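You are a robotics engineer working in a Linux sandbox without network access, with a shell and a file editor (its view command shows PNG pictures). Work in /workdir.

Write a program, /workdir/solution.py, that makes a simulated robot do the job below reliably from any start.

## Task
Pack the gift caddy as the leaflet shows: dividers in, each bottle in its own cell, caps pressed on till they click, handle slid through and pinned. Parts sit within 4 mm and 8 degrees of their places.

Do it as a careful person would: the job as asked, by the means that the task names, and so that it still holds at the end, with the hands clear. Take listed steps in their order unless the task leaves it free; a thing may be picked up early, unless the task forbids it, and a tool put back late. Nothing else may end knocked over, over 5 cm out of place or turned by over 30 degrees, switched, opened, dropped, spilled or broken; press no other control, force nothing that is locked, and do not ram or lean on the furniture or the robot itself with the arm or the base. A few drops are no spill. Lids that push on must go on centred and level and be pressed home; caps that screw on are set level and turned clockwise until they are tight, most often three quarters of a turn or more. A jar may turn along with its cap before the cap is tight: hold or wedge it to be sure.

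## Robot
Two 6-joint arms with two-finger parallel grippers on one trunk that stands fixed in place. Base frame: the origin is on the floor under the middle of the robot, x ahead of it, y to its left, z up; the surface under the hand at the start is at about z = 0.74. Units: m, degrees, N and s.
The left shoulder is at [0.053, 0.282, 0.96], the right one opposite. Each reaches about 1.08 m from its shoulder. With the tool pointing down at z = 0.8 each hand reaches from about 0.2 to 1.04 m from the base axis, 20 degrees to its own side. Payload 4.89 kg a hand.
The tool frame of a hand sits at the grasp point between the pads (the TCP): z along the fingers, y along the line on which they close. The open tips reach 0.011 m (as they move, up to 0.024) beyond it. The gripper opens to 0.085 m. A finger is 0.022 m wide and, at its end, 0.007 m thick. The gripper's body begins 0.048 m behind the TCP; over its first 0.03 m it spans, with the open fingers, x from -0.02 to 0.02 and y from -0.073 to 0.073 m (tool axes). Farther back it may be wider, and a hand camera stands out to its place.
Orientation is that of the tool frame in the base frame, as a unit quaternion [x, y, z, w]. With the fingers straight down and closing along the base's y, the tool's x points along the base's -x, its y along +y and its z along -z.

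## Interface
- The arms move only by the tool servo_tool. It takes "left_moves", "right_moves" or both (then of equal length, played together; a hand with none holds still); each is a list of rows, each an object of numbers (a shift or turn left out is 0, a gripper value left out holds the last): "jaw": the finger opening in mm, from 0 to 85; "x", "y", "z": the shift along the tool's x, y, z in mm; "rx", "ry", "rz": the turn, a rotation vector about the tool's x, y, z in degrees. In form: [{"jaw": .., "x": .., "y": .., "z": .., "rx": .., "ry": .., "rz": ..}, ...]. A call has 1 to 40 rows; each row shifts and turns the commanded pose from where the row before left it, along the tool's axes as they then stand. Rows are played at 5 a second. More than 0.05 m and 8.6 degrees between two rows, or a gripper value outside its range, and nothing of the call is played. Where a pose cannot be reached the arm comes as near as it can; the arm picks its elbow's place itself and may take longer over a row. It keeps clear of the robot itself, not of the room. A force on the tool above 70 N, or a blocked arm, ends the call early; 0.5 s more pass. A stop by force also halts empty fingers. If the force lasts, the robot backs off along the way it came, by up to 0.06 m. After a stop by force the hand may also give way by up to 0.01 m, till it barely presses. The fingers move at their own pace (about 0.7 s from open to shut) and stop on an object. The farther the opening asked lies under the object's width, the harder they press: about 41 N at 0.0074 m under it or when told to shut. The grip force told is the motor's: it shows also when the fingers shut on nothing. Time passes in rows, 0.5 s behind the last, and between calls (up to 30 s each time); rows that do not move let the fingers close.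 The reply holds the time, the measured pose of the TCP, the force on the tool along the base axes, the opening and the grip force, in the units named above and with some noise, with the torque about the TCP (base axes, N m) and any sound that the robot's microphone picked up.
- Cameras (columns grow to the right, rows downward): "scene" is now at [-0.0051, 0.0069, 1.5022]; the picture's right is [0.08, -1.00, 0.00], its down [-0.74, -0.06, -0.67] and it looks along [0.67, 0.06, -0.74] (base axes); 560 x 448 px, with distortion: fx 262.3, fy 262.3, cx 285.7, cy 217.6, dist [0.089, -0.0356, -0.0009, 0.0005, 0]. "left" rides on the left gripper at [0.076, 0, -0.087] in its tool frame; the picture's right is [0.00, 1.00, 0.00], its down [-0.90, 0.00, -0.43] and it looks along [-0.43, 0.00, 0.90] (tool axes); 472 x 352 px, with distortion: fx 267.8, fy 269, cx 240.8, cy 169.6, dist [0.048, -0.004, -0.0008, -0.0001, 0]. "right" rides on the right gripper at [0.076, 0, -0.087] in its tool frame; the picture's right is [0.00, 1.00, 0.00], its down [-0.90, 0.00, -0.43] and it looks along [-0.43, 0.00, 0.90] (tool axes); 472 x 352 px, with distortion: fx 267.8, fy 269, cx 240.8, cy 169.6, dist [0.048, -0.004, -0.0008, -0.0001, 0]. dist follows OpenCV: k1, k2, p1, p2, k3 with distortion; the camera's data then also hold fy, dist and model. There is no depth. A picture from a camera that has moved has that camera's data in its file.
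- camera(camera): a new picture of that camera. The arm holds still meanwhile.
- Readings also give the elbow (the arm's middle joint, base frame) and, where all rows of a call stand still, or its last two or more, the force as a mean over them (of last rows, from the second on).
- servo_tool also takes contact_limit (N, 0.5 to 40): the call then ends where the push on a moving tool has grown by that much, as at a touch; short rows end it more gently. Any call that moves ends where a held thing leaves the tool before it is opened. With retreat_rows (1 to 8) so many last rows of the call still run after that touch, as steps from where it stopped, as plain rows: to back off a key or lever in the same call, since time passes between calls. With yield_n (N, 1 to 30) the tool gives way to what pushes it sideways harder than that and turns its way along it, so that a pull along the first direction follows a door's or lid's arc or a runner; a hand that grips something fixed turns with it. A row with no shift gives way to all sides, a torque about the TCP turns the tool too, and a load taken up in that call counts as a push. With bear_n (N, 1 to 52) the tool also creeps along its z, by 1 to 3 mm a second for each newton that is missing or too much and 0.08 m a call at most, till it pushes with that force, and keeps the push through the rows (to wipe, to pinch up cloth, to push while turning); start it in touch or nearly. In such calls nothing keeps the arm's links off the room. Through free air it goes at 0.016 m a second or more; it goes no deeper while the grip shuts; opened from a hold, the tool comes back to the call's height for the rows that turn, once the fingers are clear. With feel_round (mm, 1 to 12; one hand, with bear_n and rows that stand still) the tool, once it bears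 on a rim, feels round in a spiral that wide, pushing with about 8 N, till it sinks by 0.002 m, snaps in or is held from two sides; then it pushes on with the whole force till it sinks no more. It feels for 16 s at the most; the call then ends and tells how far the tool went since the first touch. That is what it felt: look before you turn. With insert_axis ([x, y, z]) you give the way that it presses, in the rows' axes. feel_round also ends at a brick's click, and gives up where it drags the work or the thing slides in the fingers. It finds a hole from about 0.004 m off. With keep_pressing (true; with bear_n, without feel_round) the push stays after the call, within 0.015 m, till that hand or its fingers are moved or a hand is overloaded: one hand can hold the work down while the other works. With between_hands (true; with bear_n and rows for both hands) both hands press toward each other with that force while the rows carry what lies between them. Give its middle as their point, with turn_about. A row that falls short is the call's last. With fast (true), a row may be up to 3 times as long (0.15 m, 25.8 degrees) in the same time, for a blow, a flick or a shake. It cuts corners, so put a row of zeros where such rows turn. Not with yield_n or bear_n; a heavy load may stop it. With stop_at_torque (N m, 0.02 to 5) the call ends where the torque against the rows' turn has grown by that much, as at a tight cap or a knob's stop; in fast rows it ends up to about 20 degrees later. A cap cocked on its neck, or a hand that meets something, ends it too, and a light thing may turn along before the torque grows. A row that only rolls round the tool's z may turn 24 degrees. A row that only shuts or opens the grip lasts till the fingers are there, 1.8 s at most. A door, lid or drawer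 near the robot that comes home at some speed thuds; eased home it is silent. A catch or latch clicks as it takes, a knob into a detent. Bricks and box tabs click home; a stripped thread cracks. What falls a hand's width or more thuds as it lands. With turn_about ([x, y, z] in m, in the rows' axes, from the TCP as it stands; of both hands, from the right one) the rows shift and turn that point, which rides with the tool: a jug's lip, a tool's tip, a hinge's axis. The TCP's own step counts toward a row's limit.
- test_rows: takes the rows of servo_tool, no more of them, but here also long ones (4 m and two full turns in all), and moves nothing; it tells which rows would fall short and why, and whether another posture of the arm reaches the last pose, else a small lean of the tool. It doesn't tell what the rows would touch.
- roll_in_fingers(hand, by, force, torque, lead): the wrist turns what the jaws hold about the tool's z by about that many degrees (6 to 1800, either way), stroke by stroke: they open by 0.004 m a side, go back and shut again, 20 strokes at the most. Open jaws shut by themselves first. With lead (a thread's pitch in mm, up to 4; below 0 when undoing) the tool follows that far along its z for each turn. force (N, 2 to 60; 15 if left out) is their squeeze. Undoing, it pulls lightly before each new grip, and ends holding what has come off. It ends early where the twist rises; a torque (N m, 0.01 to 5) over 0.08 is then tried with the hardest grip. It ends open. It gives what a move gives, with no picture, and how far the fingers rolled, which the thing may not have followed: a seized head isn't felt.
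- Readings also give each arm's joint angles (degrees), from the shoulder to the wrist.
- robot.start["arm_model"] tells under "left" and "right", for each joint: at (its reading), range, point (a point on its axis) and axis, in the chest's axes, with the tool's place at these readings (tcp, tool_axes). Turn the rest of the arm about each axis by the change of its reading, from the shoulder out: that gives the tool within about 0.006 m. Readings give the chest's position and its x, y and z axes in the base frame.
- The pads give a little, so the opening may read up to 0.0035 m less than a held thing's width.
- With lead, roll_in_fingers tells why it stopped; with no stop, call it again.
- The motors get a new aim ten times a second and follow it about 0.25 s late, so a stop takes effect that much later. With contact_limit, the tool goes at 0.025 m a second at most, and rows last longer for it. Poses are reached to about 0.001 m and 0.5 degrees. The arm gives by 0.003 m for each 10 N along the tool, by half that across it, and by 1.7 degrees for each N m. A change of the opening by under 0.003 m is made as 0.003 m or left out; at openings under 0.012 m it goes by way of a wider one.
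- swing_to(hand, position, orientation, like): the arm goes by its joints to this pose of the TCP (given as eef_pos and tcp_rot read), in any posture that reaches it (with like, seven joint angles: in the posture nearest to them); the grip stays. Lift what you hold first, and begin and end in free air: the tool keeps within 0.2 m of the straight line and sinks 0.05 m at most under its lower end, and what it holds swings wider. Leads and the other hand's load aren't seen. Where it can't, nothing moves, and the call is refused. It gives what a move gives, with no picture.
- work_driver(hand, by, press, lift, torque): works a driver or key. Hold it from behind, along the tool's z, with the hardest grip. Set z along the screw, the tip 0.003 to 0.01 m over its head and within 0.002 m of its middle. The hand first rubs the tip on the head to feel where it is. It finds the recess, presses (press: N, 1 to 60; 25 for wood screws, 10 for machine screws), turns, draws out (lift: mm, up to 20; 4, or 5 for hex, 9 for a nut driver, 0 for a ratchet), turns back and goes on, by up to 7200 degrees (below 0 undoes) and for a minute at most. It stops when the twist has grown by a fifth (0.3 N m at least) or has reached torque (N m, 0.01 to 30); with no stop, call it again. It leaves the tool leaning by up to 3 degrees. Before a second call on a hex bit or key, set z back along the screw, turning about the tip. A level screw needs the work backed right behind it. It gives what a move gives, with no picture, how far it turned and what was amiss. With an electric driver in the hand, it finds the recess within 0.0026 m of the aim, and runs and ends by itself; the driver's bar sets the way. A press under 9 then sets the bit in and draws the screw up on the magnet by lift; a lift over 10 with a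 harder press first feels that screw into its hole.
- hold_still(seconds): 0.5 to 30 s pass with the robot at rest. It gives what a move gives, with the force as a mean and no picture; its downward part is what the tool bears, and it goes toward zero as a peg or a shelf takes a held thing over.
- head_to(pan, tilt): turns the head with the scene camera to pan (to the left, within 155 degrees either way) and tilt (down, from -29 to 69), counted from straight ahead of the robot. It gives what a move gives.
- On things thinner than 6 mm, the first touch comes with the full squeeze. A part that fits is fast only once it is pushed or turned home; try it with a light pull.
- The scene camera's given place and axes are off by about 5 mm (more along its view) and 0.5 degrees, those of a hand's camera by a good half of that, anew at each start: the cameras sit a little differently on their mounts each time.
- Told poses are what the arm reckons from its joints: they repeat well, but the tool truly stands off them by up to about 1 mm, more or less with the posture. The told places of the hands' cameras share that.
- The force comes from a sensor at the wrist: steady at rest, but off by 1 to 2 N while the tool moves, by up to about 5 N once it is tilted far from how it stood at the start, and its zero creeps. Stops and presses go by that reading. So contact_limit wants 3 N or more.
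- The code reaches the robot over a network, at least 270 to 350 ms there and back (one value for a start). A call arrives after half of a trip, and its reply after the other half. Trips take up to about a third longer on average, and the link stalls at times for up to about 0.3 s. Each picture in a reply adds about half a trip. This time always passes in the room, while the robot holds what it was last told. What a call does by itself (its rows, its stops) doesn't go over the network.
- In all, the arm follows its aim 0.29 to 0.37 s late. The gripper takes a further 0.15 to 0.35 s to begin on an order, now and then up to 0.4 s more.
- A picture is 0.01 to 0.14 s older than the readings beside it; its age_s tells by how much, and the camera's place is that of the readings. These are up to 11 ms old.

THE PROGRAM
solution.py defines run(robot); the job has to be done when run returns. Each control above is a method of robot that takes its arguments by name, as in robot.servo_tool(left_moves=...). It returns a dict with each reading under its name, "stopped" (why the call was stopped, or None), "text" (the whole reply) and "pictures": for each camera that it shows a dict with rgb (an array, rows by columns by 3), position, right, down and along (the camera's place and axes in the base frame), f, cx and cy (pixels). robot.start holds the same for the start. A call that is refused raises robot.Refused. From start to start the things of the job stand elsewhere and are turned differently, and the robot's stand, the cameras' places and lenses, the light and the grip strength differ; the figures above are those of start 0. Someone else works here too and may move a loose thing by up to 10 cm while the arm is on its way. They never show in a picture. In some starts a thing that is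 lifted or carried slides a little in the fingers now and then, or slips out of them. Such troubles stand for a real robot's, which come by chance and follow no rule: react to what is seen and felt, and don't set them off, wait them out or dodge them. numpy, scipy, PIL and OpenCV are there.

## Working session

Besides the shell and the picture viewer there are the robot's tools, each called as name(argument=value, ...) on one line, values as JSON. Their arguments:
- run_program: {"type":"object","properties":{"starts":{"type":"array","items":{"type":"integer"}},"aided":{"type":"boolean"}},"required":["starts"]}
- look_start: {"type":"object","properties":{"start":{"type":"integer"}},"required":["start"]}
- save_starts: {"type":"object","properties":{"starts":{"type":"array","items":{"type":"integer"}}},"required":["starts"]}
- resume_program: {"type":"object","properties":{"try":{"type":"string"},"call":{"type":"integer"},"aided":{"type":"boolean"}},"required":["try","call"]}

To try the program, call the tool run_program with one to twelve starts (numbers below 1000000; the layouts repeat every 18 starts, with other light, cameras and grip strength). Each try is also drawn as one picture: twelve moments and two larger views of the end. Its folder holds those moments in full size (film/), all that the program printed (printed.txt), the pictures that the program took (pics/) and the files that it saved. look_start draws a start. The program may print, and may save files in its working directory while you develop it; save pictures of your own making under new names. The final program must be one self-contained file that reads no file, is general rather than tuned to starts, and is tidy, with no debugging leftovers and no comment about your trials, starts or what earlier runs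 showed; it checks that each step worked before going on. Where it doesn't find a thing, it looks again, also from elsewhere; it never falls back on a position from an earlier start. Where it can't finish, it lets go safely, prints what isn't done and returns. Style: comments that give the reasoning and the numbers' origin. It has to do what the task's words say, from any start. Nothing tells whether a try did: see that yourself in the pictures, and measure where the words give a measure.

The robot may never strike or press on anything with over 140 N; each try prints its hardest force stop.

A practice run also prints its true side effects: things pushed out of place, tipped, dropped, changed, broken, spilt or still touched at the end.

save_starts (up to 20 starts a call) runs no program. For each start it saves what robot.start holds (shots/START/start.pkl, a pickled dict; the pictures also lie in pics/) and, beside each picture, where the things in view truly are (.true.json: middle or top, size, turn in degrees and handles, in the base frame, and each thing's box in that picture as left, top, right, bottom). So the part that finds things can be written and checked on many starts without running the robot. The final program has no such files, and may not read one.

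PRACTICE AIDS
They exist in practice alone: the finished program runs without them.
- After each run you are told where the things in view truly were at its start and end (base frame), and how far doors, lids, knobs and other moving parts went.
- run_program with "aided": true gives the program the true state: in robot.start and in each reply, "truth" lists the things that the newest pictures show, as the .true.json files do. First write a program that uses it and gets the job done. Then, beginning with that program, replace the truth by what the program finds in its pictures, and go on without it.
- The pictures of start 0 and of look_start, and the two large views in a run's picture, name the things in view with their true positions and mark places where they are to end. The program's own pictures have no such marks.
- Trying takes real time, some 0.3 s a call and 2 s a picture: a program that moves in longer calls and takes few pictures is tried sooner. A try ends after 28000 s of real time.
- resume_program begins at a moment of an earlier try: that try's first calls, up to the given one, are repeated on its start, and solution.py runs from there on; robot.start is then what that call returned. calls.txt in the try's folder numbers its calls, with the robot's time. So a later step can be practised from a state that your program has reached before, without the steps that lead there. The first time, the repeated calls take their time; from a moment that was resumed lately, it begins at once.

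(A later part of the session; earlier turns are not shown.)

```bash
cd /workdir && cat src/55_parts.py src/60_scene.py
```

```text
# ---------------------------------------------------------------------------
# The parts, how they are held and where the leaflet puts them
# ---------------------------------------------------------------------------

class Grip:
    """A way to hold a part that is `width` across, with `point` lying `bite` behind the fingertips."""

    def __init__(self, point, width, bite, yaw=0.0, lean=0.0):
        self.width = width
        self.pose = shift(*point) @ pointing_down(yaw, lean) @ shift(z=bite - reach_of_tips(width))


@dataclasses.dataclass(eq=False)
class Kind:
    shape: Shape
    twins: list            # turns that leave it looking the same
    rest: np.ndarray       # how it is set down on the table
    grips: list = ()       # those with which it can be packed, the best first
    spare: list = ()       # those for moving it about, if they are others
    way: list = ()         # its poses, seen from the seat, from above the gables to just short of touching
    entry: list = ()       # and on from there, to where it is let go
    beyond: float = 2.5    # how much farther the hand aims, to be sure of the end
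    enough: float = 4.0    # if it sticks this near to the seat, it is in
    play: float = 8.0      # how much wider the jaws open to let go
    push: float = 8.0      # N at which a push on the way in is given up
    watched: bool = False  # its own hand's camera sees it end-on, so the other must help
    crown: tuple = None    # where a fingertip may press it home

    @property
    def inward(self):
        """The direction in which it goes home, in its own frame."""
        return unit((self.entry[-1] - self.entry[-2])[:3, 3])

    def has_heading(self, pose):
        """Whether a turn on the table would show: on a round thing that stands, it does not."""
        return self.twins is not ALL_ROUND or bool(abs(pose[2, 2]) < 0.9)


def heights(*levels):
    return [shift(z=level) for level in levels]


def corner_first(x, z, tilt):
    """A short divider whose foremost lower corner lies so far from its place."""
    return shift(44.0 + x, 0.0, z) @ turn(y=tilt) @ shift(x=-44.0)


def cap_grip(lean):
    """The pads, with their round corners, reach to 2.5 mm above the cap's rim."""
    angle = math.radians(abs(lean))
    return Grip((0, 0, 14), 25, 3.5 + (8.0 - 7.5 * math.sin(angle)) / math.cos(angle), 0, lean)


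HALF_TURNS = [np.eye(4), turn(z=180.0)]
ALL_ROUND = [turn(z=yaw) for yaw in range(0, 360, 15)]
LEANS = (0, 8, -8, 16, -16, 25, -25, 35, -35)

# The caddy is carried by the top of a gable.
CADDY_KIND = Kind(CADDY, [np.eye(4)], np.eye(4), play=16.0, spare=[
    Grip((end * 73.0, 0, GABLE_TOP), 10, 24, yaw, lean)
    for lean in (0, 15, -15, 30) for end in (-1, 1) for yaw in (-90, 90)])
RACK_KIND = Kind(RACK, HALF_TURNS, np.eye(4))

# The hand is wider than the room between the gables.  These grips come from a search
# for the most clearance in the shapes above: the long divider is held near one end, so
# that the camera passes over the gable, and the short ones with the hand leaning out
# over the wall, where the gables are narrow.  Held firmly, they cannot be taken right
# down, and slide the last 10 mm in their grooves.
# The long divider has only 1 mm to spare between the gables; turned by 20 degrees, it has 4.
LONG_KIND = Kind(LONG_DIVIDER, HALF_TURNS, np.eye(4), [Grip((43, 0, 40), 4, 11, 180, 14)],
                 way=[shift(z=z) @ turn(z=20) for z in (172, 85, 58)] + heights(54),
                 entry=heights(42, 15, 10), beyond=0.0, enough=20.0, play=6.0, watched=True,
                 crown=(43, 0, DIVIDER_HEIGHT))
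# A short one has half a millimetre between the walls: one corner goes in first and finds its wall.
SHORT_KIND = Kind(SHORT_DIVIDER, HALF_TURNS, np.eye(4), [Grip((-23, 0, 40), 4, 9, 180, 43)],
                  way=[corner_first(-3, z, 10) for z in (172, 80, 57)],
                  entry=[corner_first(*step) for step in (
                      (-3, 45, 10), (0.8, 44, 10), (1, 42, 3), (0.6, 38, 0), (0.6, 15, 0), (0.6, 10, 0))],
                  beyond=0.0, enough=20.0, play=6.0, watched=True, crown=(-23, 0, DIVIDER_HEIGHT))
# A bottle that has fallen over is stood up by its body, with the hand leaning 45 degrees.
NECK_GRIPS = [Grip((0, 0, 114), 18, 11, 0, lean) for lean in LEANS]
BOTTLE_KIND = Kind(BOTTLE, ALL_ROUND, np.eye(4), NECK_GRIPS,
                   NECK_GRIPS + [Grip((0, 0, 58), 40, 12, 0, lean) for lean in (45, -45)],
                   way=heights(180, 110, 105, 57), entry=heights(41, 5, 0), enough=12.0)
BOTTLE_LYING = shift(-48, 0, 20) @ turn(y=90)
# A cap is first held 25 mm to the far side, where it does not hide the bottle's mouth.
CAP_KIND = Kind(CAP, ALL_ROUND, np.eye(4), [cap_grip(lean) for lean in LEANS],
                way=[shift(25, 0, 64)] + heights(62, 24), entry=heights(12, 5, 0), play=6.0,
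                crown=(0, 0, CAP_HEIGHT))
# Leaning back a little, the camera sees along the handle to the caddy.  In both gables and
# the hand at once the handle may bind; with 5 mm of its tip in the far one, it can be let go
# and pushed on.  The full caddy (13 N) would tip at 7 N.
HANDLE_KIND = Kind(HANDLE, [np.eye(4), turn(x=180.0)], shift(z=8),
                   [Grip((-91, 0, 0), 32, 3, 0, lean) for lean in (-15, -25, -5)],
                   [Grip((x, 0, 0), 16, 3.5, yaw, lean)
                    for lean in (0, 20, -20) for x in (-10, -50, 30) for yaw in (0, 180)],
                   way=[shift(-200, 0, 35), shift(x=-195), shift(x=-183)],
                   entry=[shift(x=x) for x in (-167, -5, 0)],
                   enough=27.0, push=5.0, watched=True, crown=(-100, 0, 0))
# Leaning 45 degrees, the hand takes the pin lying and sets it upright.  Close beside
# something, it can still be taken by its ends.
PIN_KIND = Kind(PIN, [turn(x=roll) for roll in range(0, 360, 15)], shift(z=9),
                [Grip((-19, 0, 0), 18, 1, 180, 45)],
                [Grip((-19, 0, 0), 18, 4, yaw, lean) for lean in (0, 20, -20) for yaw in (0, 180)]
                + [Grip((0, 0, 0), 52, 5, yaw) for yaw in (-90, 90)],
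                way=[shift(x=x) for x in (-50, -35, -27)], entry=[shift(x=x) for x in (-11, -5, 0)],
                watched=True, crown=(-26, 0, 0))


@dataclasses.dataclass(eq=False)
class Part:
    name: str
    kind: Kind
    base: "Part" = None       # the part that takes it
    seat: np.ndarray = None   # its place in that part's frame
    holder: object = None     # the hand or the part that carries it now; None is the table
    local: np.ndarray = None  # its pose in the holder's frame; None while it is not found
    tried: bool = False       # it has been taken up to be packed
    done: bool = False

    @property
    def pose(self):
        if self.holder is None or self.local is None:
            return self.local
        return None if self.holder.pose is None else self.holder.pose @ self.local

    @pose.setter
    def pose(self, pose):
        self.local = pose if self.holder is None or pose is None else inverse(self.holder.pose) @ pose

    def put(self, holder, pose):
        self.holder = holder
        self.pose = pose

    def rides_on(self, other):
        return self is other or isinstance(self.holder, Part) and self.holder.rides_on(other)

    @property
    def body(self):
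        return self.kind.shape, self.pose

    @property
    def short_by(self):
        """How far it has still to go to its seat."""
        return (inverse(self.pose) @ self.base.pose @ self.seat)[:3, 3] @ self.kind.inward

    def way_in(self, seat):
        """Its poses on the way in and through the entry."""
        way = [seat @ offset for offset in self.kind.way + self.kind.entry]
        if self.kind is BOTTLE_KIND:
            # The end cells leave 2 mm to the gables, so their bottles come in 7 mm from them.
            way[:2] = [shift(x=-0.15 * seat[0, 3]) @ pose for pose in way[:2]]
        return [self.base.pose @ pose for pose in way]


# The bottles' cells as the leaflet shows them, back row first, with the colour of each
# label as the cameras see it under neutral light.
CELLS = {"blue": (-46.0, 23.2), "green": (0.0, 23.2), "white": (46.0, 23.2),
         "purple": (-46.0, -23.2), "red": (0.0, -23.2), "yellow": (46.0, -23.2)}
LABELS = {"blue": (20, 85, 165), "green": (45, 120, 65), "white": (170, 170, 170),
          "purple": (70, 50, 110), "red": (170, 35, 30), "yellow": (170, 145, 20)}


def surface_colours(pose, points, normals, views, others, grazing=0.3):
    """The colours at these points of a thing, wherever a view faces them more than grazing."""
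    points, normals = place(pose, points), normals @ pose[:3, :3].T
    colours = [np.zeros((0, 3))]
    for view in views:
        facing = points[(unit(view.eye - points) * normals).sum(1) > grazing]
        facing = facing[view.sees(facing, others)]
        if len(facing):
            colours.append(sample(view.colour, view.project(facing)))
    return np.concatenate(colours)


def label_votes(pose, views, others):
    """For each of LABELS, the share of a bottle's label that has this hue."""
    points = np.array(lathe(*[(20, z) for z in range(18, 66, 6)], sides=36))
    colours = surface_colours(pose, points, unit(points * (1, 1, 0)), views, others) + 5.0
    known = np.r_[list(LABELS.values()), [TABLE_COLOUR]] + 5.0
    nearest = (unit(colours) @ unit(known).T).argmax(1)
    return np.bincount(nearest, minlength=len(known))[:-1] / (len(colours) + 20.0)


def stands_dark(shape, pose, views):
    """Whether a divider stands at this pose; by its edges alone, an empty slot would pass."""
    end = shape.corners[:, 0].max() - 4.0
    points = np.array(box(np.linspace(-end, end, 24), (-2, 2), range(28, 43, 3)))
    colours = surface_colours(pose, points, unit(points * (0, 1, 0)), views, [], 0.12)
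    # Its dark wood has a green value of 50 at most, the rack and the table one of 130 and more.
    # An empty slot darkens up to 0.6 of the points, a short divider 0.75 of the long one's.
    return np.sum(colours[:, 1] < 90.0) > 0.85 * len(colours)


def label_in_front(pose, views, others):
    """Whether the caddy's red label is on the -y side of this pose (None: not seen)."""
    votes = []
    for side in (-1.0, 1.0):
        points = np.array(box(range(-42, 43, 4), (side * 50.5,), range(15, 47, 4)))
        colours = surface_colours(pose, points, np.tile((0, side, 0), (len(points), 1)), views, others)
        if len(colours) > 40:
            # Green over red is about 0.45 on the label and 0.72 on the wood.
            votes.append((np.median(colours[:, 1] / (colours[:, 0] + 1.0)) - 0.6) * side)
    return sum(votes) > 0.0 if abs(sum(votes)) > 0.06 else None


# ---------------------------------------------------------------------------
# What is known about the table
# ---------------------------------------------------------------------------

class Scene:
    """The parts in the leaflet's order, where they are, and what else is in the way."""

    def __init__(self):
        self.caddy = Part("caddy", CADDY_KIND)
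        self.rack = Part("rack", RACK_KIND)
        self.dividers = [Part("long divider", LONG_KIND, self.caddy, shift(z=FLOOR))] + [
            Part("short divider", SHORT_KIND, self.caddy, shift(x, 0, FLOOR) @ turn(z=90)) for x in (-23, 23)]
        self.bottles = [Part(name + " bottle", BOTTLE_KIND, self.caddy, shift(*cell, FLOOR))
                        for name, cell in CELLS.items()]
        self.caps = [Part("cap", CAP_KIND, bottle, shift(z=BOTTLE_HEIGHT - 17.0)) for bottle in self.bottles]
        self.handle = Part("handle", HANDLE_KIND, self.caddy, shift(-1, 0, HOLE))
        self.pin = Part("pin", PIN_KIND, self.handle, shift(PIN_HOLE, 0, 12) @ turn(y=90))
        self.parts = [self.caddy, self.rack] + self.dividers + self.bottles + self.caps + [self.handle, self.pin]
        self.backdrop = np.zeros((0, 3))
        self.top = None

    def bodies(self, *ignored):
        """The (shape, pose) of each known part, but for these and what they carry."""
        return [part.body for part in self.parts
                if part.pose is not None and not any(map(part.rides_on, ignored))]

    def missing(self):
        return [part for part in self.parts if part.pose is None]

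    def obstacles(self, *ignored):
        return Obstacles(np.concatenate(
            [self.backdrop] + [place(pose, shape.skin) for shape, pose in self.bodies(*ignored)]))

    @contextlib.contextmanager
    def supposing(self, poses):
        """For planning: let these parts stand at other poses (None: gone) for a while."""
        before = [(part.holder, part.local) for part in poses]
        for part, pose in poses.items():
            part.put(None, pose)
        try:
            yield
        finally:
            for part, (holder, local) in zip(poses, before):
                part.holder, part.local = holder, local

    def room_map(self, *ignored):
        """For each cell of the table, how far it is to the nearest thing or edge."""
        free = self.top.copy()
        for shape, pose in self.bodies(*ignored):
            free[Survey.footprint(shape, pose)] = False
        return ndimage.distance_transform_edt(np.pad(free, 1))[1:-1, 1:-1] * Survey.CELL

    def free_places(self, part, rest, trouble, movable=()):
        """Poses for a part to lie as `rest`, best first: little `trouble` (in mm), much room.

        Places from which `movable` parts must first be cleared come later.
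        """
        room, cleared = self.room_map(part), self.room_map(part, *movable)
        plan = np.unique(np.round(place(rest, part.kind.shape.skin)[:, :2] / 10.0), axis=0) * 10.0
        spots = np.array(box(range(460, 881, 15), range(-330, 481, 15), (0,)))[:, :2]
        found = []
        for yaw in range(-180, 180, 15) if part.kind.has_heading(rest) else [0]:
            cells = Survey.cells(spots[:, None] + plan @ turn(z=yaw)[:2, :2].T)
            cells = tuple(np.moveaxis(np.clip(cells, 0, np.array(Survey.SIZE) - 1), -1, 0))
            crowding = 45.0 - np.minimum(room[cells], 45.0)
            costs = 8.0 * crowding.max(1) + 30.0 * crowding.mean(1)
            found += [(cost + trouble(x, y, yaw), x, y, yaw)
                      for (x, y), cost, margin in zip(spots, costs, cleared[cells].min(1)) if margin > 18.0]
        for number, spot in enumerate(sorted(found)):
            note("   place", number) if number % 100 == 99 else 0  #dev
            yield on_table(*spot[1:]) @ rest

    def fit(self, part, views, slack, frame=None, pose=None):
        """Lay a part onto its edges, beginning at `pose` or where it is believed to be."""
        with self.supposing({part: part.pose if pose is None else pose}):
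            others = [other.body for other in self.parts if other is not part and other.pose is not None]
            fit = Fit(*part.body, views, slack, others, frame)
            show(part, fit)  #dev
        return fit

    def fit_on_table(self, part, views, slack, pose=None):
        """Fit a part that can only have slid and turned on what it stands on."""
        pose = part.pose if pose is None else pose
        # The same slack at the ends of a long part means less of a turn.
        yaw = min(np.degrees(slack / np.abs(part.kind.shape.bounds[:, :2]).max()), 12.0) * part.kind.has_heading(pose)
        return self.fit(part, views, (slack, slack, 0, 0, 0, yaw), shift(*pose[:3, 3]), pose)

    def fit_in_seat(self, part, views):
        """Fit a part in its place, where it may stand proud.

        Given much slack, a single picture lets it drift along the line of sight,
        so the farther fit has to be plainly better.
        """
        seat, reach = part.base.pose @ part.seat, (part.kind.enough / 2.0 + 2.0) * part.kind.inward
        near = self.fit(part, views, (2, 2, 2, 0, 0, 0), pose=seat)
        far = self.fit(part, views, np.r_[2.0 + np.abs(reach), 0, 0, 0], pose=seat @ shift(*-reach))
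        return far if far.share > near.share + 0.2 / len(views) ** 2 else near

    def spot(self, survey, part, count=1, rest=None):
        """Up to `count` places where such a part lies, carved out and then checked by its edges."""
        shape, found = part.kind.shape, []
        rest = part.kind.rest if rest is None else rest
        turns = part.kind.has_heading(rest)
        candidates = survey.candidates(shape, rest, range(0, 360, 6) if turns else [0], self.bodies())
        for number, (score, pose) in enumerate(candidates[:count + 24]):
            if len(found) >= count and number >= count + 3:
                break
            views = survey.best_views(pose @ rest, self.bodies())
            fit = max((self.fit_on_table(part, views, 9.0, pose @ twin @ rest) for twin in HALF_TURNS[:1 + turns]),
                      key=lambda fit: fit.share)
            note("  spot", part.name, round(score, 2), round(fit.share, 2), fit.count, fit.pose[:2, 3])  #dev
            # Clutter finds up to 0.65 of the edges and carves poorly; the part itself finds 0.7 and more.
            worth = fit.share + score / 4.0
            if worth > 0.8 and all(apart((shape, other), (shape, fit.pose)) > 0.0 for _, other in found):
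                found.append((worth, fit.pose))
        return [pose for _, pose in sorted(found, key=lambda find: -find[0])[:count]]

    def identify(self, survey):
        """Forget the parts that are no longer where they were, and search for all that are missing."""
        for part in self.parts:
            if part.holder is self.rack:
                part.put(None, None)
            elif part.holder is None and part.pose is not None:
                fit = self.fit_on_table(part, survey.best_views(part.pose, self.bodies(part)), 4.0)
                part.pose = fit.pose if fit.share > 0.6 else None
        if self.caddy.pose is None:
            for pose in self.spot(survey, self.caddy):
                front = label_in_front(pose, survey.views, self.bodies())
                if front is not None:
                    self.caddy.pose = pose if front else pose @ turn(z=180.0)
        self.read_rack(survey)
        # A part that got lost on its way in may have dropped into its place.
        for part in self.missing():
            if part.tried and part.base.pose is not None:
                seat = part.base.pose @ part.seat
                fit = self.fit_in_seat(part, nearest_views(survey.views, seat, 8))
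                if fit.share > 0.62:
                    part.put(part.base, fit.pose)
        self.find_bottles(survey, BOTTLE_KIND.rest)
        for kind in (HANDLE_KIND, CAP_KIND, PIN_KIND):
            lost = [part for part in self.parts if part.kind is kind and part.local is None]
            if lost:
                for part, pose in zip(lost, self.spot(survey, lost[0], len(lost))):
                    part.pose = pose
        self.find_bottles(survey, BOTTLE_LYING)

    def read_rack(self, survey):
        """The dividers stand in the rack 35 mm apart and 6 mm up."""
        if self.rack.pose is None:
            self.rack.pose = next(iter(self.spot(survey, self.rack)), None)
        if self.rack.pose is not None:
            slots = [self.rack.pose @ shift(0, y, 6) for y in (35, 0, -35)]
            # If only one short divider is there, it is the one whose turn has not yet come.
            for divider in self.dividers[:1] + self.dividers[:0:-1]:
                for number, slot in enumerate(slots):
                    if divider.local is None and stands_dark(divider.kind.shape, slot, survey.views):
                        divider.put(self.rack, slots.pop(number))

    def find_bottles(self, survey, rest):
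        lost = [bottle for bottle in self.bottles if bottle.local is None]
        if lost:
            poses = self.spot(survey, lost[0], len(lost), rest)
            wanted = [self.bottles.index(bottle) for bottle in lost]
            votes = np.array([label_votes(pose, survey.views, self.bodies() + [
                (BOTTLE, other) for other in poses if other is not pose]) for pose in poses]).reshape(-1, 6)
            note(votes)  #dev
            for row, column in zip(*linear_sum_assignment(-votes[:, wanted])):
                if votes[row, wanted[column]] > 0.15:
                    lost[column].pose = poses[row]


class Obstacles:
    """Points on the things that a hand, its load and its arm must keep clear of."""

    FAR = 40.0          # larger gaps are not told apart
    ARM_RADIUS = 60.0
    GUARD = 130.0       # the robot itself stops an arm's middle line about this far from the other's
    TRUNK = 260.0       # and a wrist about this far from the trunk's axis

    def __init__(self, points):
        self.points, self.spines = points, []

    def add_arm(self, arm, pose, joints):
        """Count the other arm in, standing so."""
        links, hand = arm.kinematics.spine(joints)
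        ball = self.ARM_RADIUS * unit(np.array(box(*[(-1, 0, 1)] * 3), float))
        skins = [place(pose, hand_shape(arm.jaw).skin[::3]), (links[:, None] + ball).reshape(-1, 3)]
        if arm.load:
            skins.append(place(pose @ arm.hold, arm.load.kind.shape.skin))
        self.points = np.concatenate([self.points] + skins)
        self.spines.append((links, hand))
        return self

    def gap(self, shape, pose):
        corners = place(pose, shape.bounds)
        near = self.within(corners, self.FAR)
        local = place(inverse(pose), near)
        close = (local > shape.bounds[0] - self.FAR) & (local < shape.bounds[-1] + self.FAR)
        return shape.distance(local[close.all(1)]).min(initial=self.FAR)

    def within(self, points, reach):
        return self.points[((self.points > points.min(0) - reach) & (self.points < points.max(0) + reach)).all(1)]

    def arm_gap(self, kinematics, joints):
        links, hand = kinematics.spine(joints)
        reach = self.ARM_RADIUS + self.FAR
        gaps = [cdist(links, self.within(links, reach)).min(initial=reach) - self.ARM_RADIUS,
                links[:, 2].min() - TABLE - self.ARM_RADIUS, np.hypot(*links[-8:, :2].T).min() - self.TRUNK]
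        for other_links, other_hand in self.spines:
            gaps += [cdist(np.r_[links, hand], other_links).min() - self.GUARD,
                     cdist(links, other_hand).min() - self.GUARD]
        return min(gaps)
```

```bash
cd /workdir && cat src/70_workshop.py src/75_planner.py; cat dev/harness.py; cat dev/build.py
```

```text
# ---------------------------------------------------------------------------
# Getting about
# ---------------------------------------------------------------------------

class Workshop:
    """Both arms over the scene: looking round, and moving without touching anything."""

    # Poses of the left hand (x, y, z, yaw, lean) from which, with their mirror images
    # for the right one, each spot of the table is seen from several sides.
    OUTLOOKS = ((600, 330, 1100, 0, 20), (600, 330, 1100, 90, 0), (740, 330, 1090, 90, 25),
                (830, 330, 1090, 130, 25), (780, 300, 1090, 0, -5), (700, 330, 1090, -90, 20),
                (620, 300, 1080, -70, -20))
    MIDDLE = 75.0  # y of the middle of the laid table

    def __init__(self, robot):
        self.robot = robot
        self.arms = [Arm(robot, "left"), Arm(robot, "right")]
        self.scene = Scene()
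        self.setbacks = 0  # in the present step

    def move_both(self, goals):
        rows = {}
        for arm, goal in zip(self.arms, goals):
            rows[arm.name + "_moves"] = rows_through(arm.pose, line(arm.pose, goal, arm.STRIDE))
            if not arm.load:
                rows[arm.name + "_moves"][0]["jaw"] = 85.0
        count = max(map(len, rows.values())) + 1
        reply = self.robot.servo_tool(fast=True, **{
            name: moves + [{}] * (count - len(moves)) for name, moves in rows.items()})
        for arm in self.arms:
            arm.read(reply)
        for arm in self.arms:
            arm.check_load()
        if reply["stopped"]:
            raise Failed(f"the hands were stopped: {reply['stopped']}")

    def take_views(self, ahead, outward, twist):
        """Pictures from both hands at the outlooks, which are shifted and turned by so much."""
        shots = [[(arm.pose, self.robot.start["pictures"][arm.name])] if arm.mount is None else []
                 for arm in self.arms]
        for x, y, z, yaw, lean in self.OUTLOOKS:
            self.move_both([shift(x + ahead, self.MIDDLE + arm.side * (y + outward - self.MIDDLE), z)
                            @ pointing_down(arm.side * (yaw + twist), lean) for arm in self.arms])
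            for arm, taken in zip(self.arms, shots):
                taken.append((arm.pose, arm.snap()))
        self.move_both([self.parking(arm) for arm in self.arms])
        views = []
        for arm, taken in zip(self.arms, shots):
            if arm.mount is None:
                arm.calibrate(taken)
            for tool, view in (arm.view(picture) for _, picture in taken):
                if arm.load:
                    view.hands.append((arm.load.kind.shape, tool @ arm.hold))
                views.append(view)
        return views

    def survey(self):
        """Look the table over from above everything on it, and from elsewhere while a part is missing."""
        scene, views = self.scene, []
        for offset in ((0, 0, 0), (-70, 0, -20), (-30, 70, 15)):
            views += self.take_views(*offset)
            survey = Survey(views)
            scene.identify(survey)
            scene.backdrop = survey.backdrop(scene.bodies())
            scene.top = survey.top(scene.bodies())
            note("survey: missing", [part.name for part in scene.missing()])  #dev
            if not scene.missing():
                break

    @staticmethod
    def parking(arm):
        return shift(450, arm.side * 490, 1080) @ pointing_down()

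    def other(self, arm):
        return self.arms[1 - self.arms.index(arm)]

    def park(self, arm):
        if max(gap(arm.pose, self.parking(arm))) > 20.0:
            self.travel(arm, self.parking(arm))

    def make_room(self, arm):
        """Park the other arm; if this one bars its way, this one has to go first."""
        try:
            self.park(self.other(arm))
        except Failed:
            self.park(arm)
            self.park(self.other(arm))

    def comfort(self, arm, poses, jaw, obstacles):
        """The least room, in mm, that the hand and the arm have at these poses.

        A degree of a joint's remaining range counts as one mm.
        """
        least = obstacles.FAR
        for pose in poses:
            least = min(least, obstacles.gap(hand_shape(jaw), pose))
            if least < 0.0:
                return least
            joints = arm.kinematics.posture(pose)
            least = min(least, arm.kinematics.margin(joints))
            if least < 0.0:
                return least
            least = min(least, obstacles.arm_gap(arm.kinematics, joints))
        return least

    def route(self, arm, goal, jaw=None):
        """The legs of the lowest free way up, across and down to `goal`, or None."""
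        other = self.other(arm)
        obstacles = self.scene.obstacles(arm.load).add_arm(other, other.pose, other.joints)
        bodies = [(hand_shape(max(arm.jaw, round(jaw or 0))), np.eye(4))]
        if arm.load:
            bodies.append((arm.load.kind.shape, arm.hold))

        def room(pose):
            return min(obstacles.gap(shape, pose @ local) for shape, local in bodies)

        def via(pose, height):
            """Above `pose`, and nearer to the shoulder if that is out of reach."""
            lowest = min(place(pose @ local, shape.corners)[:, 2].min() for shape, local in bodies)
            pose = raised(pose, max(TABLE + height - lowest, 0.0))
            for _ in range(8):
                joints = arm.kinematics.posture(pose)
                if joints is not None and joints[2] > 15.0:
                    break
                pose = shift(*(25.0 * unit(arm.kinematics.points[0] - pose[:3, 3])[:2])) @ pose
            return pose

        def room_along(legs):
            """Least room on the way; straight up or down, that of the end will do."""
            least, joints = obstacles.FAR, arm.joints
            for leg, allowance in zip(legs, (18.0 - room(arm.pose), 0.0, 0.0, 18.0 - room(goal))):
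                for pose in leg:
                    joints = arm.kinematics.solve(pose, joints)
                    if arm.kinematics.margin(joints) < -3.0:
                        return -90.0
                    # The arm is drawn amply, so what passed in planning may pass here.
                    least = min(least, room(pose) + max(allowance, 0.0),
                                obstacles.arm_gap(arm.kinematics, joints) + 5.0)
                    if least < 0.0:
                        return least
            return least

        # Someone may have moved a thing, so long ways pass over the caddy's height anyway.
        near = np.linalg.norm((goal - arm.pose)[:2, 3]) < 40.0
        best = (-90.0, None)
        # Detours lead round the other arm, or back from the leaflet to where a long load can turn.
        detours = (shift(), shift(y=arm.side * 200.0), shift(x=-200.0))
        for detour, height, long_way in itertools.product(detours, (0, 185, 230, 320)[not near:], (False, True)):
            stops = [arm.pose, via(arm.pose, height), via(detour @ arm.pose, height), via(goal, height), goal]
            ways = list(zip(stops, stops[1:], (False, False, long_way, False)))
            least = room_along([line(a, b, 20.0, turned) for a, b, turned in ways])
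            best = max(best, (least, ways), key=lambda option: option[0])
            if least > 15.0:
                break
        note("  travel", arm.name, goal[:3, 3], "room", round(best[0]), "h", height, long_way, detour[:2, 3])  #dev
        if best[0] < 4.0:
            return None
        return [line(a, b, arm.STRIDE, turned) for a, b, turned in best[1]
                if turned or max(gap(a, b)) > 0.01] or [[goal]]

    def travel(self, arm, goal, jaw=None):
        legs = self.route(arm, goal, jaw)
        if legs is None:
            raise Failed(f"the {arm.name} arm has no free way")
        arm.follow(legs, jaw)


# ---------------------------------------------------------------------------
# Choosing hands, grips and places
# ---------------------------------------------------------------------------

class Planner(Workshop):

    HOVER = 60.0   # from this far above a grip the camera has the part in its middle
    OPENING = 16.0  # the jaws come down this much wider than the part

    def nearest_arms(self, pose):
        return sorted((arm for arm in self.arms if not arm.load),
                      key=lambda arm: -arm.side * (pose[1, 3] - self.MIDDLE))

    def best_pick(self, arm, part, pose, grip, obstacles):
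        """Of the sides from which a part at `pose` can be taken, the roomiest: (room, its pose)."""
        best, jaw = (-90.0, None), round(grip.width + self.OPENING)
        for twin in part.kind.twins:
            tool = pose @ twin @ grip.pose
            # The jaws close within 8 degrees of level, and the fingers lean 50 at most.
            handy = abs(tool[2, 1]) < 0.14 and tool[2, 2] < -0.65
            if handy and place(tool, hand_shape(jaw).corners)[:, 2].min() > TABLE:
                room = self.comfort(arm, [tool, raised(tool, self.HOVER)], jaw, obstacles)
                # Of equally roomy ones, that with the camera toward the robot turns the wrist least.
                best = max(best, (min(room, 20.0) - tool[0, 0], pose @ twin), key=lambda option: option[0])
        return best

    def best_seat(self, arm, part, grip, obstacles):
        """Of the ways round that a part may go in, the one with most room: (room, seat)."""
        best = (-90.0, None)
        for twin in part.kind.twins:
            poses = [pose @ grip.pose for pose in part.way_in(part.seat @ twin)[::-1]]
            if poses[0][2, 2] < -0.5:
                room = self.comfort(arm, poses, round(grip.width + part.kind.play), obstacles)
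                best = max(best, (room, part.seat @ twin), key=lambda option: option[0])
        return best

    def roomiest_seat(self, part):
        """(room, seat, arm, grip) for the best way to put a part in, wherever it comes from."""
        obstacles = self.scene.obstacles(part)
        return max((self.best_seat(arm, part, grip, obstacles) + (arm, grip)
                    for arm in self.arms for grip in part.kind.grips), key=lambda way: way[0])

    def plan(self, part, pose, room=2.0):
        """(arm, grip, pose, seat) with which a part at `pose` can be taken, with `room`, and packed; or None."""
        obstacles = self.scene.obstacles(part)
        most, best = 2.0, None
        for arm, grip in itertools.product(self.nearest_arms(pose), part.kind.grips):
            taking, turned = self.best_pick(arm, part, pose, grip, obstacles)
            if taking > max(most, room):
                seating, seat = self.best_seat(arm, part, grip, obstacles)
                if min(taking, seating) > most:
                    most, best = min(taking, seating) + 0.5, (arm, grip, turned, seat)
                if most > 7.0:
                    break
        note("plan", part.name, round(most, 1), best and best[0].name)  #dev
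        return best

    def lookouts(self, arm, part, grip):
        """Poses from which the other hand sees this one put a part in from the side, the best first."""
        watcher = self.other(arm)
        way = part.way_in(part.seat)
        gate = way[len(part.kind.way) - 1]
        tools = [pose @ grip.pose for pose in (gate, way[-1], way[0])]
        obstacles = self.scene.obstacles(part)
        for tool in tools:
            joints = arm.kinematics.posture(tool)
            obstacles.add_arm(arm, tool, arm.joints if joints is None else joints)
        edges = place(gate, part.kind.shape.edges[:, 0])
        edges = edges[:: len(edges) // 60]
        target = (edges.mean(0) + place(self.scene.caddy.pose, (0, 0, 110))) / 2.0
        screens = self.scene.bodies(part) + [(hand_shape(arm.jaw), tools[0])]
        options = []
        for yaw, dip, distance in itertools.product(range(0, 360, 15), (25, 40), (280, 340, 400)):
            # The camera looks 25 degrees across its own tool.
            pose = pointing_down(yaw, dip - 65.0)
            camera = pose @ watcher.mount
            eye = target - distance * camera[:3, 2]
            pose[:3, 3] = eye - camera[:3, 3]
            across = abs(unit(edges.mean(0) - eye) @ tools[0][:3, 1])
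            if across > 0.35:
                hidden = np.any([shape.hides(place(inverse(at), eye), place(inverse(at), edges), 1.0)
                                 for shape, at in screens], axis=0)
                options.append((across * (1.0 - hidden.mean()) * 280.0 / distance, pose))
        for worth, pose in sorted(options, key=lambda option: -option[0]):
            # The setback may have been that the arms were in each other's way.
            if worth > 0.2 and self.comfort(watcher, [pose], 85, obstacles) > (35.0 if self.setbacks else 22.0):
                note("lookout", round(worth, 2))  #dev
                yield pose

    def serves(self, station, moved, spare=10.0):
        """Whether the rest of the job can be done with the caddy there and these parts moved."""
        scene = self.scene
        # Both arms bring bottles, so both must reach all cells with some range to spare.
        for arm, x in itertools.product(self.arms, (-GABLE_IN, GABLE_IN)):
            over = station @ shift(x, 0, 260.0) @ turn(z=-heading(station)) @ pointing_down()
            if arm.kinematics.margin(arm.kinematics.posture(over)) < spare:
                return False
        with scene.supposing({scene.caddy: station, **moved}):
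            for part in [scene.pin, scene.handle] + scene.dividers[::-1]:
                # Only the dividers go in while the bottles still stand about.
                gone = scene.dividers if part in scene.dividers else scene.dividers + scene.bottles + scene.caps
                # The room between the gables is the same everywhere; all else needs some to spare.
                obstacles = scene.obstacles(part, scene.caddy, *gone)
                with scene.supposing({scene.handle: station @ scene.handle.seat}):
                    if not part.done and self.best_seat(self.arms[0], part, part.kind.grips[0], obstacles)[0] < spare:
                        return False
        return True

    def carriers(self, part):
        """A function that tells how a part can be carried to a goal: (arm, grip, from, to) or None."""
        obstacles = self.scene.obstacles(part)
        picks = [(arm, grip) + self.best_pick(arm, part, part.pose, grip, obstacles)
                 for grip in part.kind.spare or part.kind.grips for arm in self.nearest_arms(part.pose)]
        picks = sorted((pick for pick in picks if pick[2] > 3.0), key=lambda pick: -min(pick[2], 12.0))
        if not picks:
            raise Failed(f"no hand can take the {part.name} where it is")

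        def carrier(goal):
            around = self.scene.obstacles(part)
            for arm, grip, _, pose in picks:
                room, turned = self.best_pick(arm, part, goal, grip, around)
                if room > 6.0:
                    return arm, grip, pose, turned
            return None

        return carrier

    def choose_station(self):
        """A good place for the caddy, and the parts that stand in its way there."""
        scene = self.scene
        carrier = self.carriers(scene.caddy)
        movable = [part for part in scene.bottles + scene.caps + [scene.pin]
                   if part.pose is not None and part.holder is None]
        shoulders = np.array([arm.kinematics.points[0, :2] for arm in self.arms])

        def trouble(x, y, yaw):
            """Handiest is the middle of the table, within 800 mm of both shoulders, the label toward them."""
            stretch = max(np.hypot(*(shoulders - (x, y)).T).max() - 800.0, 0.0)
            return math.hypot(x - 660, y - self.MIDDLE) + 0.5 * abs(wrap(yaw + 90)) + 30.0 * stretch

        for station in scene.free_places(scene.caddy, np.eye(4), trouble, movable):
            in_the_way = {part: None for part in movable if apart((CADDY, station), part.body) < 18.0}
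            if self.serves(station, in_the_way):
                with scene.supposing(in_the_way):
                    if carrier(station):
                        return station, in_the_way
        raise Failed("there is no room to work round the caddy")


# ======================= development harness =======================
import pickle, time, os, re, io, base64, traceback
from PIL import Image, ImageDraw
np.set_printoptions(suppress=True, linewidth=200, precision=1)
DEV = dict(calls=0, t=0.0, fits=0, truth=None, log=[])
def six(T): return np.r_[T[:3, 3], rotvec(T)]
def note(*a):
    if 'file' not in DEV: DEV['file'] = open('log.txt', 'w')
    print(f"[{DEV['calls']} {DEV['t']:.0f}s]", *a, flush=True, file=DEV['file'])
def checkpoint(packer):
    number = DEV['step'] = DEV.get('step', -1) + 1
    note('=== step', number)
    robots = [packer.robot] + [a.robot for a in packer.arms]
    packer.robot = packer.arms[0].robot = packer.arms[1].robot = None
    try: pickle.dump(dump(packer), open(f"state{number:02d}_call{DEV['calls']}.pkl", 'wb'))
    finally: packer.robot, packer.arms[0].robot, packer.arms[1].robot = robots
def dump(packer):
    S = packer.scene
    return dict(arms=[{k: v for k, v in vars(a).items() if k in ('told_mount', 'mount', 'gains')} for a in packer.arms],
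                parts=[dict(local=p.local, seat=p.seat, done=p.done, tried=p.tried, holder=p.holder and S.parts.index(p.holder)) for p in S.parts], backdrop=S.backdrop, top=S.top)
def restore(packer, d):
    S = packer.scene
    for a, v in zip(packer.arms, d['arms']): vars(a).update(v)
    for p, v in zip(S.parts, d['parts']): vars(p).update(v); p.holder = None if v['holder'] is None else S.parts[v['holder']]
    S.backdrop, S.top = d['backdrop'], d['top']
def sounds(text): return [l for l in text.split('\n') if not re.match(r'(t:|stopped in|(left|right)[_ ](eef|tcp|wrist|grip|joint|elbow|mean)|chest|head|truth|(left|right) joints)', l)]
def draw_fit(f, k=0, size=(330, 270), pad=18):
    o = f.outlines[k]; hits = f.hits[sum(len(q.points) for q in f.outlines[:k]):][:len(o.points)] if f.count else np.zeros(len(o.points), bool)
    uv = o.view.project(place(f.pose, o.points)); h, w = o.view.rgb.shape[:2]
    x0, y0 = np.maximum(uv.min(0) - pad, 0).astype(int); x1, y1 = np.minimum(uv.max(0) + pad, (w, h)).astype(int)
    s = min(size[0] / (x1 - x0), size[1] / (y1 - y0))
    im = Image.fromarray(o.view.rgb[y0:y1, x0:x1]).resize((int((x1 - x0) * s), int((y1 - y0) * s)), Image.BICUBIC); d = ImageDraw.Draw(im)
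    for (u, v), k in zip((uv - (x0, y0) + .5) * s, hits): d.rectangle([u - .5, v - .5, u + .5, v + .5], fill=(0, 255, 0) if k else (255, 0, 0))
    d.text((2, 2), f"#{DEV['fits']} {f.share:.2f}", fill=(255, 255, 0))
    return im
def show(part, fit):
    DEV['fits'] += 1
    note(f"    fit{DEV['fits']} {part.name} {fit.share:.2f}/{fit.count} moved", six(inverse(part.pose) @ fit.pose), 'spread', fit.spread)
    try:
        os.makedirs('fits', exist_ok=True); ims = [draw_fit(fit, k) for k in range(len(fit.outlines))]
        W = Image.new('RGB', (sum(i.width for i in ims), max(i.height for i in ims)))
        for k, i in enumerate(ims): W.paste(i, (sum(j.width for j in ims[:k]), 0))
        W.save(f"fits/{DEV['fits']:03d}.png")
    except Exception as e: pass
class Spy:
    def __init__(self, robot): self.robot, self.start, self.Refused = robot, robot.start, robot.Refused; DEV['log'].append(('start', {}, robot.start))
    def __getattr__(self, name):
        def call(**kw):
            DEV['calls'] += 1
            r = getattr(self.robot, name)(**kw); DEV['t'] = r.get('t', DEV['t']); DEV['truth'] = r.get('truth', DEV['truth'])
            DEV['log'].append((name, kw, r))
            s = sounds(r.get('text', '')) if name != 'camera' else []
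            if s: note('   said', s)
            return r
        return call
_run = run
def run(robot):
    try: _run(Spy(robot))
    except Exception as e: note(traceback.format_exc()); print('EXC', repr(e)[:200], 'call', DEV['calls'])
    finally:
        if not DEV.get('replay'): pickle.dump(DEV['log'], open('log.pkl', 'wb'))
def dev_look(packer):
    for c in ('left','right','scene'): packer.robot.camera(camera=c)
import glob,sys,re
src=''.join(open(f).read() for f in sorted(glob.glob('/workdir/src/*.py')))
if 'final' in sys.argv: src=''.join(l for l in src.splitlines(True) if not l.rstrip().endswith('#dev'))
else: src+=open('/workdir/dev/harness.py').read()+''.join(open(f).read() for f in sys.argv[1:])
open('/workdir/solution.py','w').write(src); compile(src,'solution.py','exec'); print(len(src.splitlines()),'lines')
```

```bash
cd /workdir && cat dev/lg.sh; cat dev/rl.py; cat dev/mock.py; cat dev/pp.py; ls runs/018_start35 | head -40; grep -n "TROUBLE\|=== step" runs/018_start35/log.txt | tail -20
```

```text
#!/bin/bash
# lg.sh RUN n : the n lines before each TROUBLE
grep -v "  spot\|still there" /workdir/runs/$1/log.txt | sed 's/ spread.*//; s/stopped in row/row/; s/the force on the tool changed by as much as/force/; s/  */ /g' | cut -c1-${4:-165} | grep -m${3:-1} -B$2 TROUBLE
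"""load a run: views with calibrated mounts"""
import sys,glob,pickle,os
sys.path.insert(0,'/workdir/dev')
from lib import *
import _all
_all.note=lambda *a:None
_all.show=lambda *a:None
def load_run(name):
    d=f'/workdir/runs/{name}'
    log=pickle.load(open(d+'/log.pkl','rb'))
    states=sorted(glob.glob(d+'/state*.pkl'))
    st=[s for s in (pickle.load(open(f,'rb')) for f in states) if s['arms'][0].get('mount') is not None][0]
    views={}; last=log[0][2]
    for i,(n,kw,r) in enumerate(log):
        if n=='camera':
            h=kw['camera']
            if h=='scene': continue
            a=st['arms'][h=='right']; p=r['pictures'][h]
            tool=told_pose(p)@inverse(a['told_mount'])
            v=View(p,tool@a['mount'],a['gains'],[(finger_shape(min(max(round(last[h+'_grip_width']*1000),0),85)),tool)]); v.tool=tool; v.hand=h
            views[i]=v
        elif 'left_eef_pos' in r: last=r
    return log,views,st
def crop(v,pts,size=420,pad=14,marks=None):
    uv=v.project(pts); h,w=v.rgb.shape[:2]
    x0,y0=np.maximum(uv.min(0)-pad,0).astype(int); x1,y1=np.minimum(uv.max(0)+pad,(w,h)).astype(int)
    s=size/max(x1-x0,y1-y0)
    im=Image.fromarray(v.rgb[y0:y1,x0:x1]).resize((int((x1-x0)*s),int((y1-y0)*s)),Image.BICUBIC); d=ImageDraw.Draw(im)
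    if marks is not None:
        for u,q in (v.project(marks)-(x0,y0)+.5)*s: d.rectangle([u-.5,q-.5,u+.5,q+.5],fill=(0,255,0))
    return im
def overlay(v,shape,pose,size=420,pad=14):
    o=Outline(shape,pose,v,[],5.0,[np.eye(4)])
    return crop(v,place(pose,shape.corners),size,pad,place(pose,o.points))
"""kinematic mock with perfect sight: checks planning only.  mock.py RUN..."""
import sys,os,glob; sys.path.insert(0,'/workdir'); os.system('python3 /workdir/dev/build.py >/dev/null')
import solution
from solution import *
V='-v' in sys.argv
solution.note=(lambda *a:print(*a)) if V else (lambda *a:LOG.append(' '.join(map(str,a))))
LOG=[]
class Robot:
    class Refused(Exception): pass
    def __init__(s,start): s.start=start; s.t=0
    def servo_tool(s,**kw):
        r=dict(stopped=None,text='',heard='snap'); n=0
        for a in s.arms:
            T,j,w=a.pose,a.joints,a.width
            for row in kw.get(a.name+'_moves',[]):
                six_=[row.get(k,0) for k in('x','y','z','rx','ry','rz')]; m=3 if kw.get('fast') else 1
                assert np.linalg.norm(six_[:3])<=50*m and np.linalg.norm(six_[3:])<=8.6*m,row
                T=T@nudge(six_); j=a.kinematics.solve(T,j); n+=1
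                assert j is not None and a.kinematics.margin(j)>-6,('reach',j)
                if 'jaw' in row: w=row['jaw'] if row['jaw'] else (a.want.width if hasattr(a,'want') else 0)
            J=np.zeros(7); J[a.kinematics.used]=j
            r.update({a.name+'_eef_pos':T[:3,3]/1000,a.name+'_tcp_rot':Rotation.from_matrix(T[:3,:3]).as_quat(),a.name+'_joint angles':J,a.name+'_grip_width':w/1000,a.name+'_wrist_force':[0,0,0]})
        s.t+=n/5+1
        return r
class M(Packer):
    def see_seated(s,*a): return 0
    def see_where_it_lies(s,*a): return 0
    def views_of_caddy(s,*a): return []
    def see_load(s,*a): pass
    def grasp(s,arm,part,grip): arm.want=grip; super().grasp(arm,part,grip); del arm.want
    def persist(s,step): return step()
    def post_watcher(s,arm,part,grip):
        w=super().post_watcher(arm,part,grip)
        if w is None and part.kind.watched: s.blind.append(part.name)
        return w
Arm.look=lambda s:None
Scene.fit=lambda s,part,*a,**k:type('F',(),dict(pose=part.pose,share=1,expected=99))
def setup(name):
    d=f'/workdir/runs/{name}'; start=pickle.load(open(d+'/log.pkl','rb'))[0][2]
    st=pickle.load(open(glob.glob(d+'/state01*')[0],'rb')); R=Robot(start); P=M(R); R.arms=P.arms; P.blind=[]
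    if 'packed' in st['parts'][0]:
        st['parts']=[dict(local=p['pose'],holder=None) for p in st['parts']]
        for k in (2,3,4): st['parts'][k]=dict(local=inverse(st['parts'][1]['local'])@st['parts'][k]['local'],holder=1)
    restore(P,st); P.move_both([P.parking(a) for a in P.arms]); return P
if __name__=='__main__':
  for name in [a for a in sys.argv[1:] if a!='-v']:
    P=setup(name); t=time.time(); LOG.clear(); res='ok'; c0=P.scene.caddy.pose; ts=[]
    try:
        for n,step in list(enumerate(P.steps()))[1:]: t1=time.time(); step(); ts.append(time.time()-t1)
    except (Failed,AssertionError) as e: res=f'FAIL step {n}: {e!r}'[:120]+' | '+(LOG or [''])[-1]
    c=P.scene.caddy.pose
    print(name,res,'| caddy',c0[:2,3].round(),round(heading(c0)),'->',c[:2,3].round(),round(heading(c)),'moved',[l.split()[1] for l in LOG if l.startswith('reloc')],'blind',P.blind,f'cpu {time.time()-t:.0f} ({max(ts or [0]):.0f}) sim {P.robot.t:.0f}',flush=True)
"""pp.py RUN cols item.. : tile pictures by call number (from log.pkl), fN = fit N, FN = film N"""
import sys,pickle,glob; from PIL import Image,ImageDraw
d=sys.argv[1]; cols=int(sys.argv[2]); ims=[]
log=pickle.load(open(f'/workdir/runs/{d}/log.pkl','rb')); base=log[0][1].get('base',0)
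for a in sys.argv[3:]:
    if a[0]=='F': im=Image.open(sorted(glob.glob(f'/workdir/runs/{d}/film/*'))[int(a[1:])]).convert('RGB')
    elif a[0]=='f': im=Image.open(f'/workdir/runs/{d}/fits/{int(a[1:]):03d}.png')
    else:
        n,*c=a.split(':'); k=int(n)-base
        while log[k][0]!='camera': k+=1
        im=Image.fromarray(list(log[k][2]['pictures'].values())[0]['rgb'])
        if c:
            x0,y0,x1,y1=map(int,c[0].split(',')); im=im.crop((x0,y0,x1,y1)); s=352/im.height; im=im.resize((int(im.width*s),352),Image.BICUBIC)
        ImageDraw.Draw(im).text((2,2),str(k+base),fill=(255,255,0))
    ims.append(im)
rows=[ims[i:i+cols] for i in range(0,len(ims),cols)]
W=Image.new('RGB',(max(sum(i.width+3 for i in r) for r in rows),sum(max(i.height for i in r)+3 for r in rows))); y=0
for r in rows:
    x=0
    for i in r: W.paste(i,(x,y)); x+=i.width+3
    y+=max(i.height for i in r)+3
W.save('/workdir/pics/a.png')
calls.txt
film
film.png
fits
log.pkl
log.txt
pics
printed.txt
solution.py
state00_call0.pkl
state01_call22.pkl
state02_call22.pkl
state03_call41.pkl
state04_call62.pkl
state05_call83.pkl
state06_call83.pkl
state07_call99.pkl
state08_call114.pkl
state09_call130.pkl
state10_call145.pkl
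state11_call161.pkl
state12_call176.pkl
state13_call232.pkl
state14_call331.pkl
state15_call354.pkl
state16_call377.pkl
state17_call400.pkl
state18_call422.pkl
state19_call474.pkl
state20_call585.pkl
208:[83 206s] === step 6
230:[99 249s] === step 7
251:[114 284s] === step 8
274:[130 326s] === step 9
296:[145 361s] === step 10
318:[161 400s] === step 11
339:[176 435s] === step 12
344:[182 448s] TROUBLE the fingers missed the cap
392:[232 538s] === step 13
451:[274 688s] TROUBLE the cap does not go in
501:[331 790s] === step 14
527:[354 842s] === step 15
553:[377 890s] === step 16
578:[400 948s] === step 17
602:[422 1006s] === step 18
676:[474 1125s] === step 19
679:[474 1125s] TROUBLE no hand can take the pin where it is
690:[501 1164s] TROUBLE no hand can take the pin where it is
708:[528 1208s] TROUBLE the pin is not where it was
769:[585 1319s] === step 20
```

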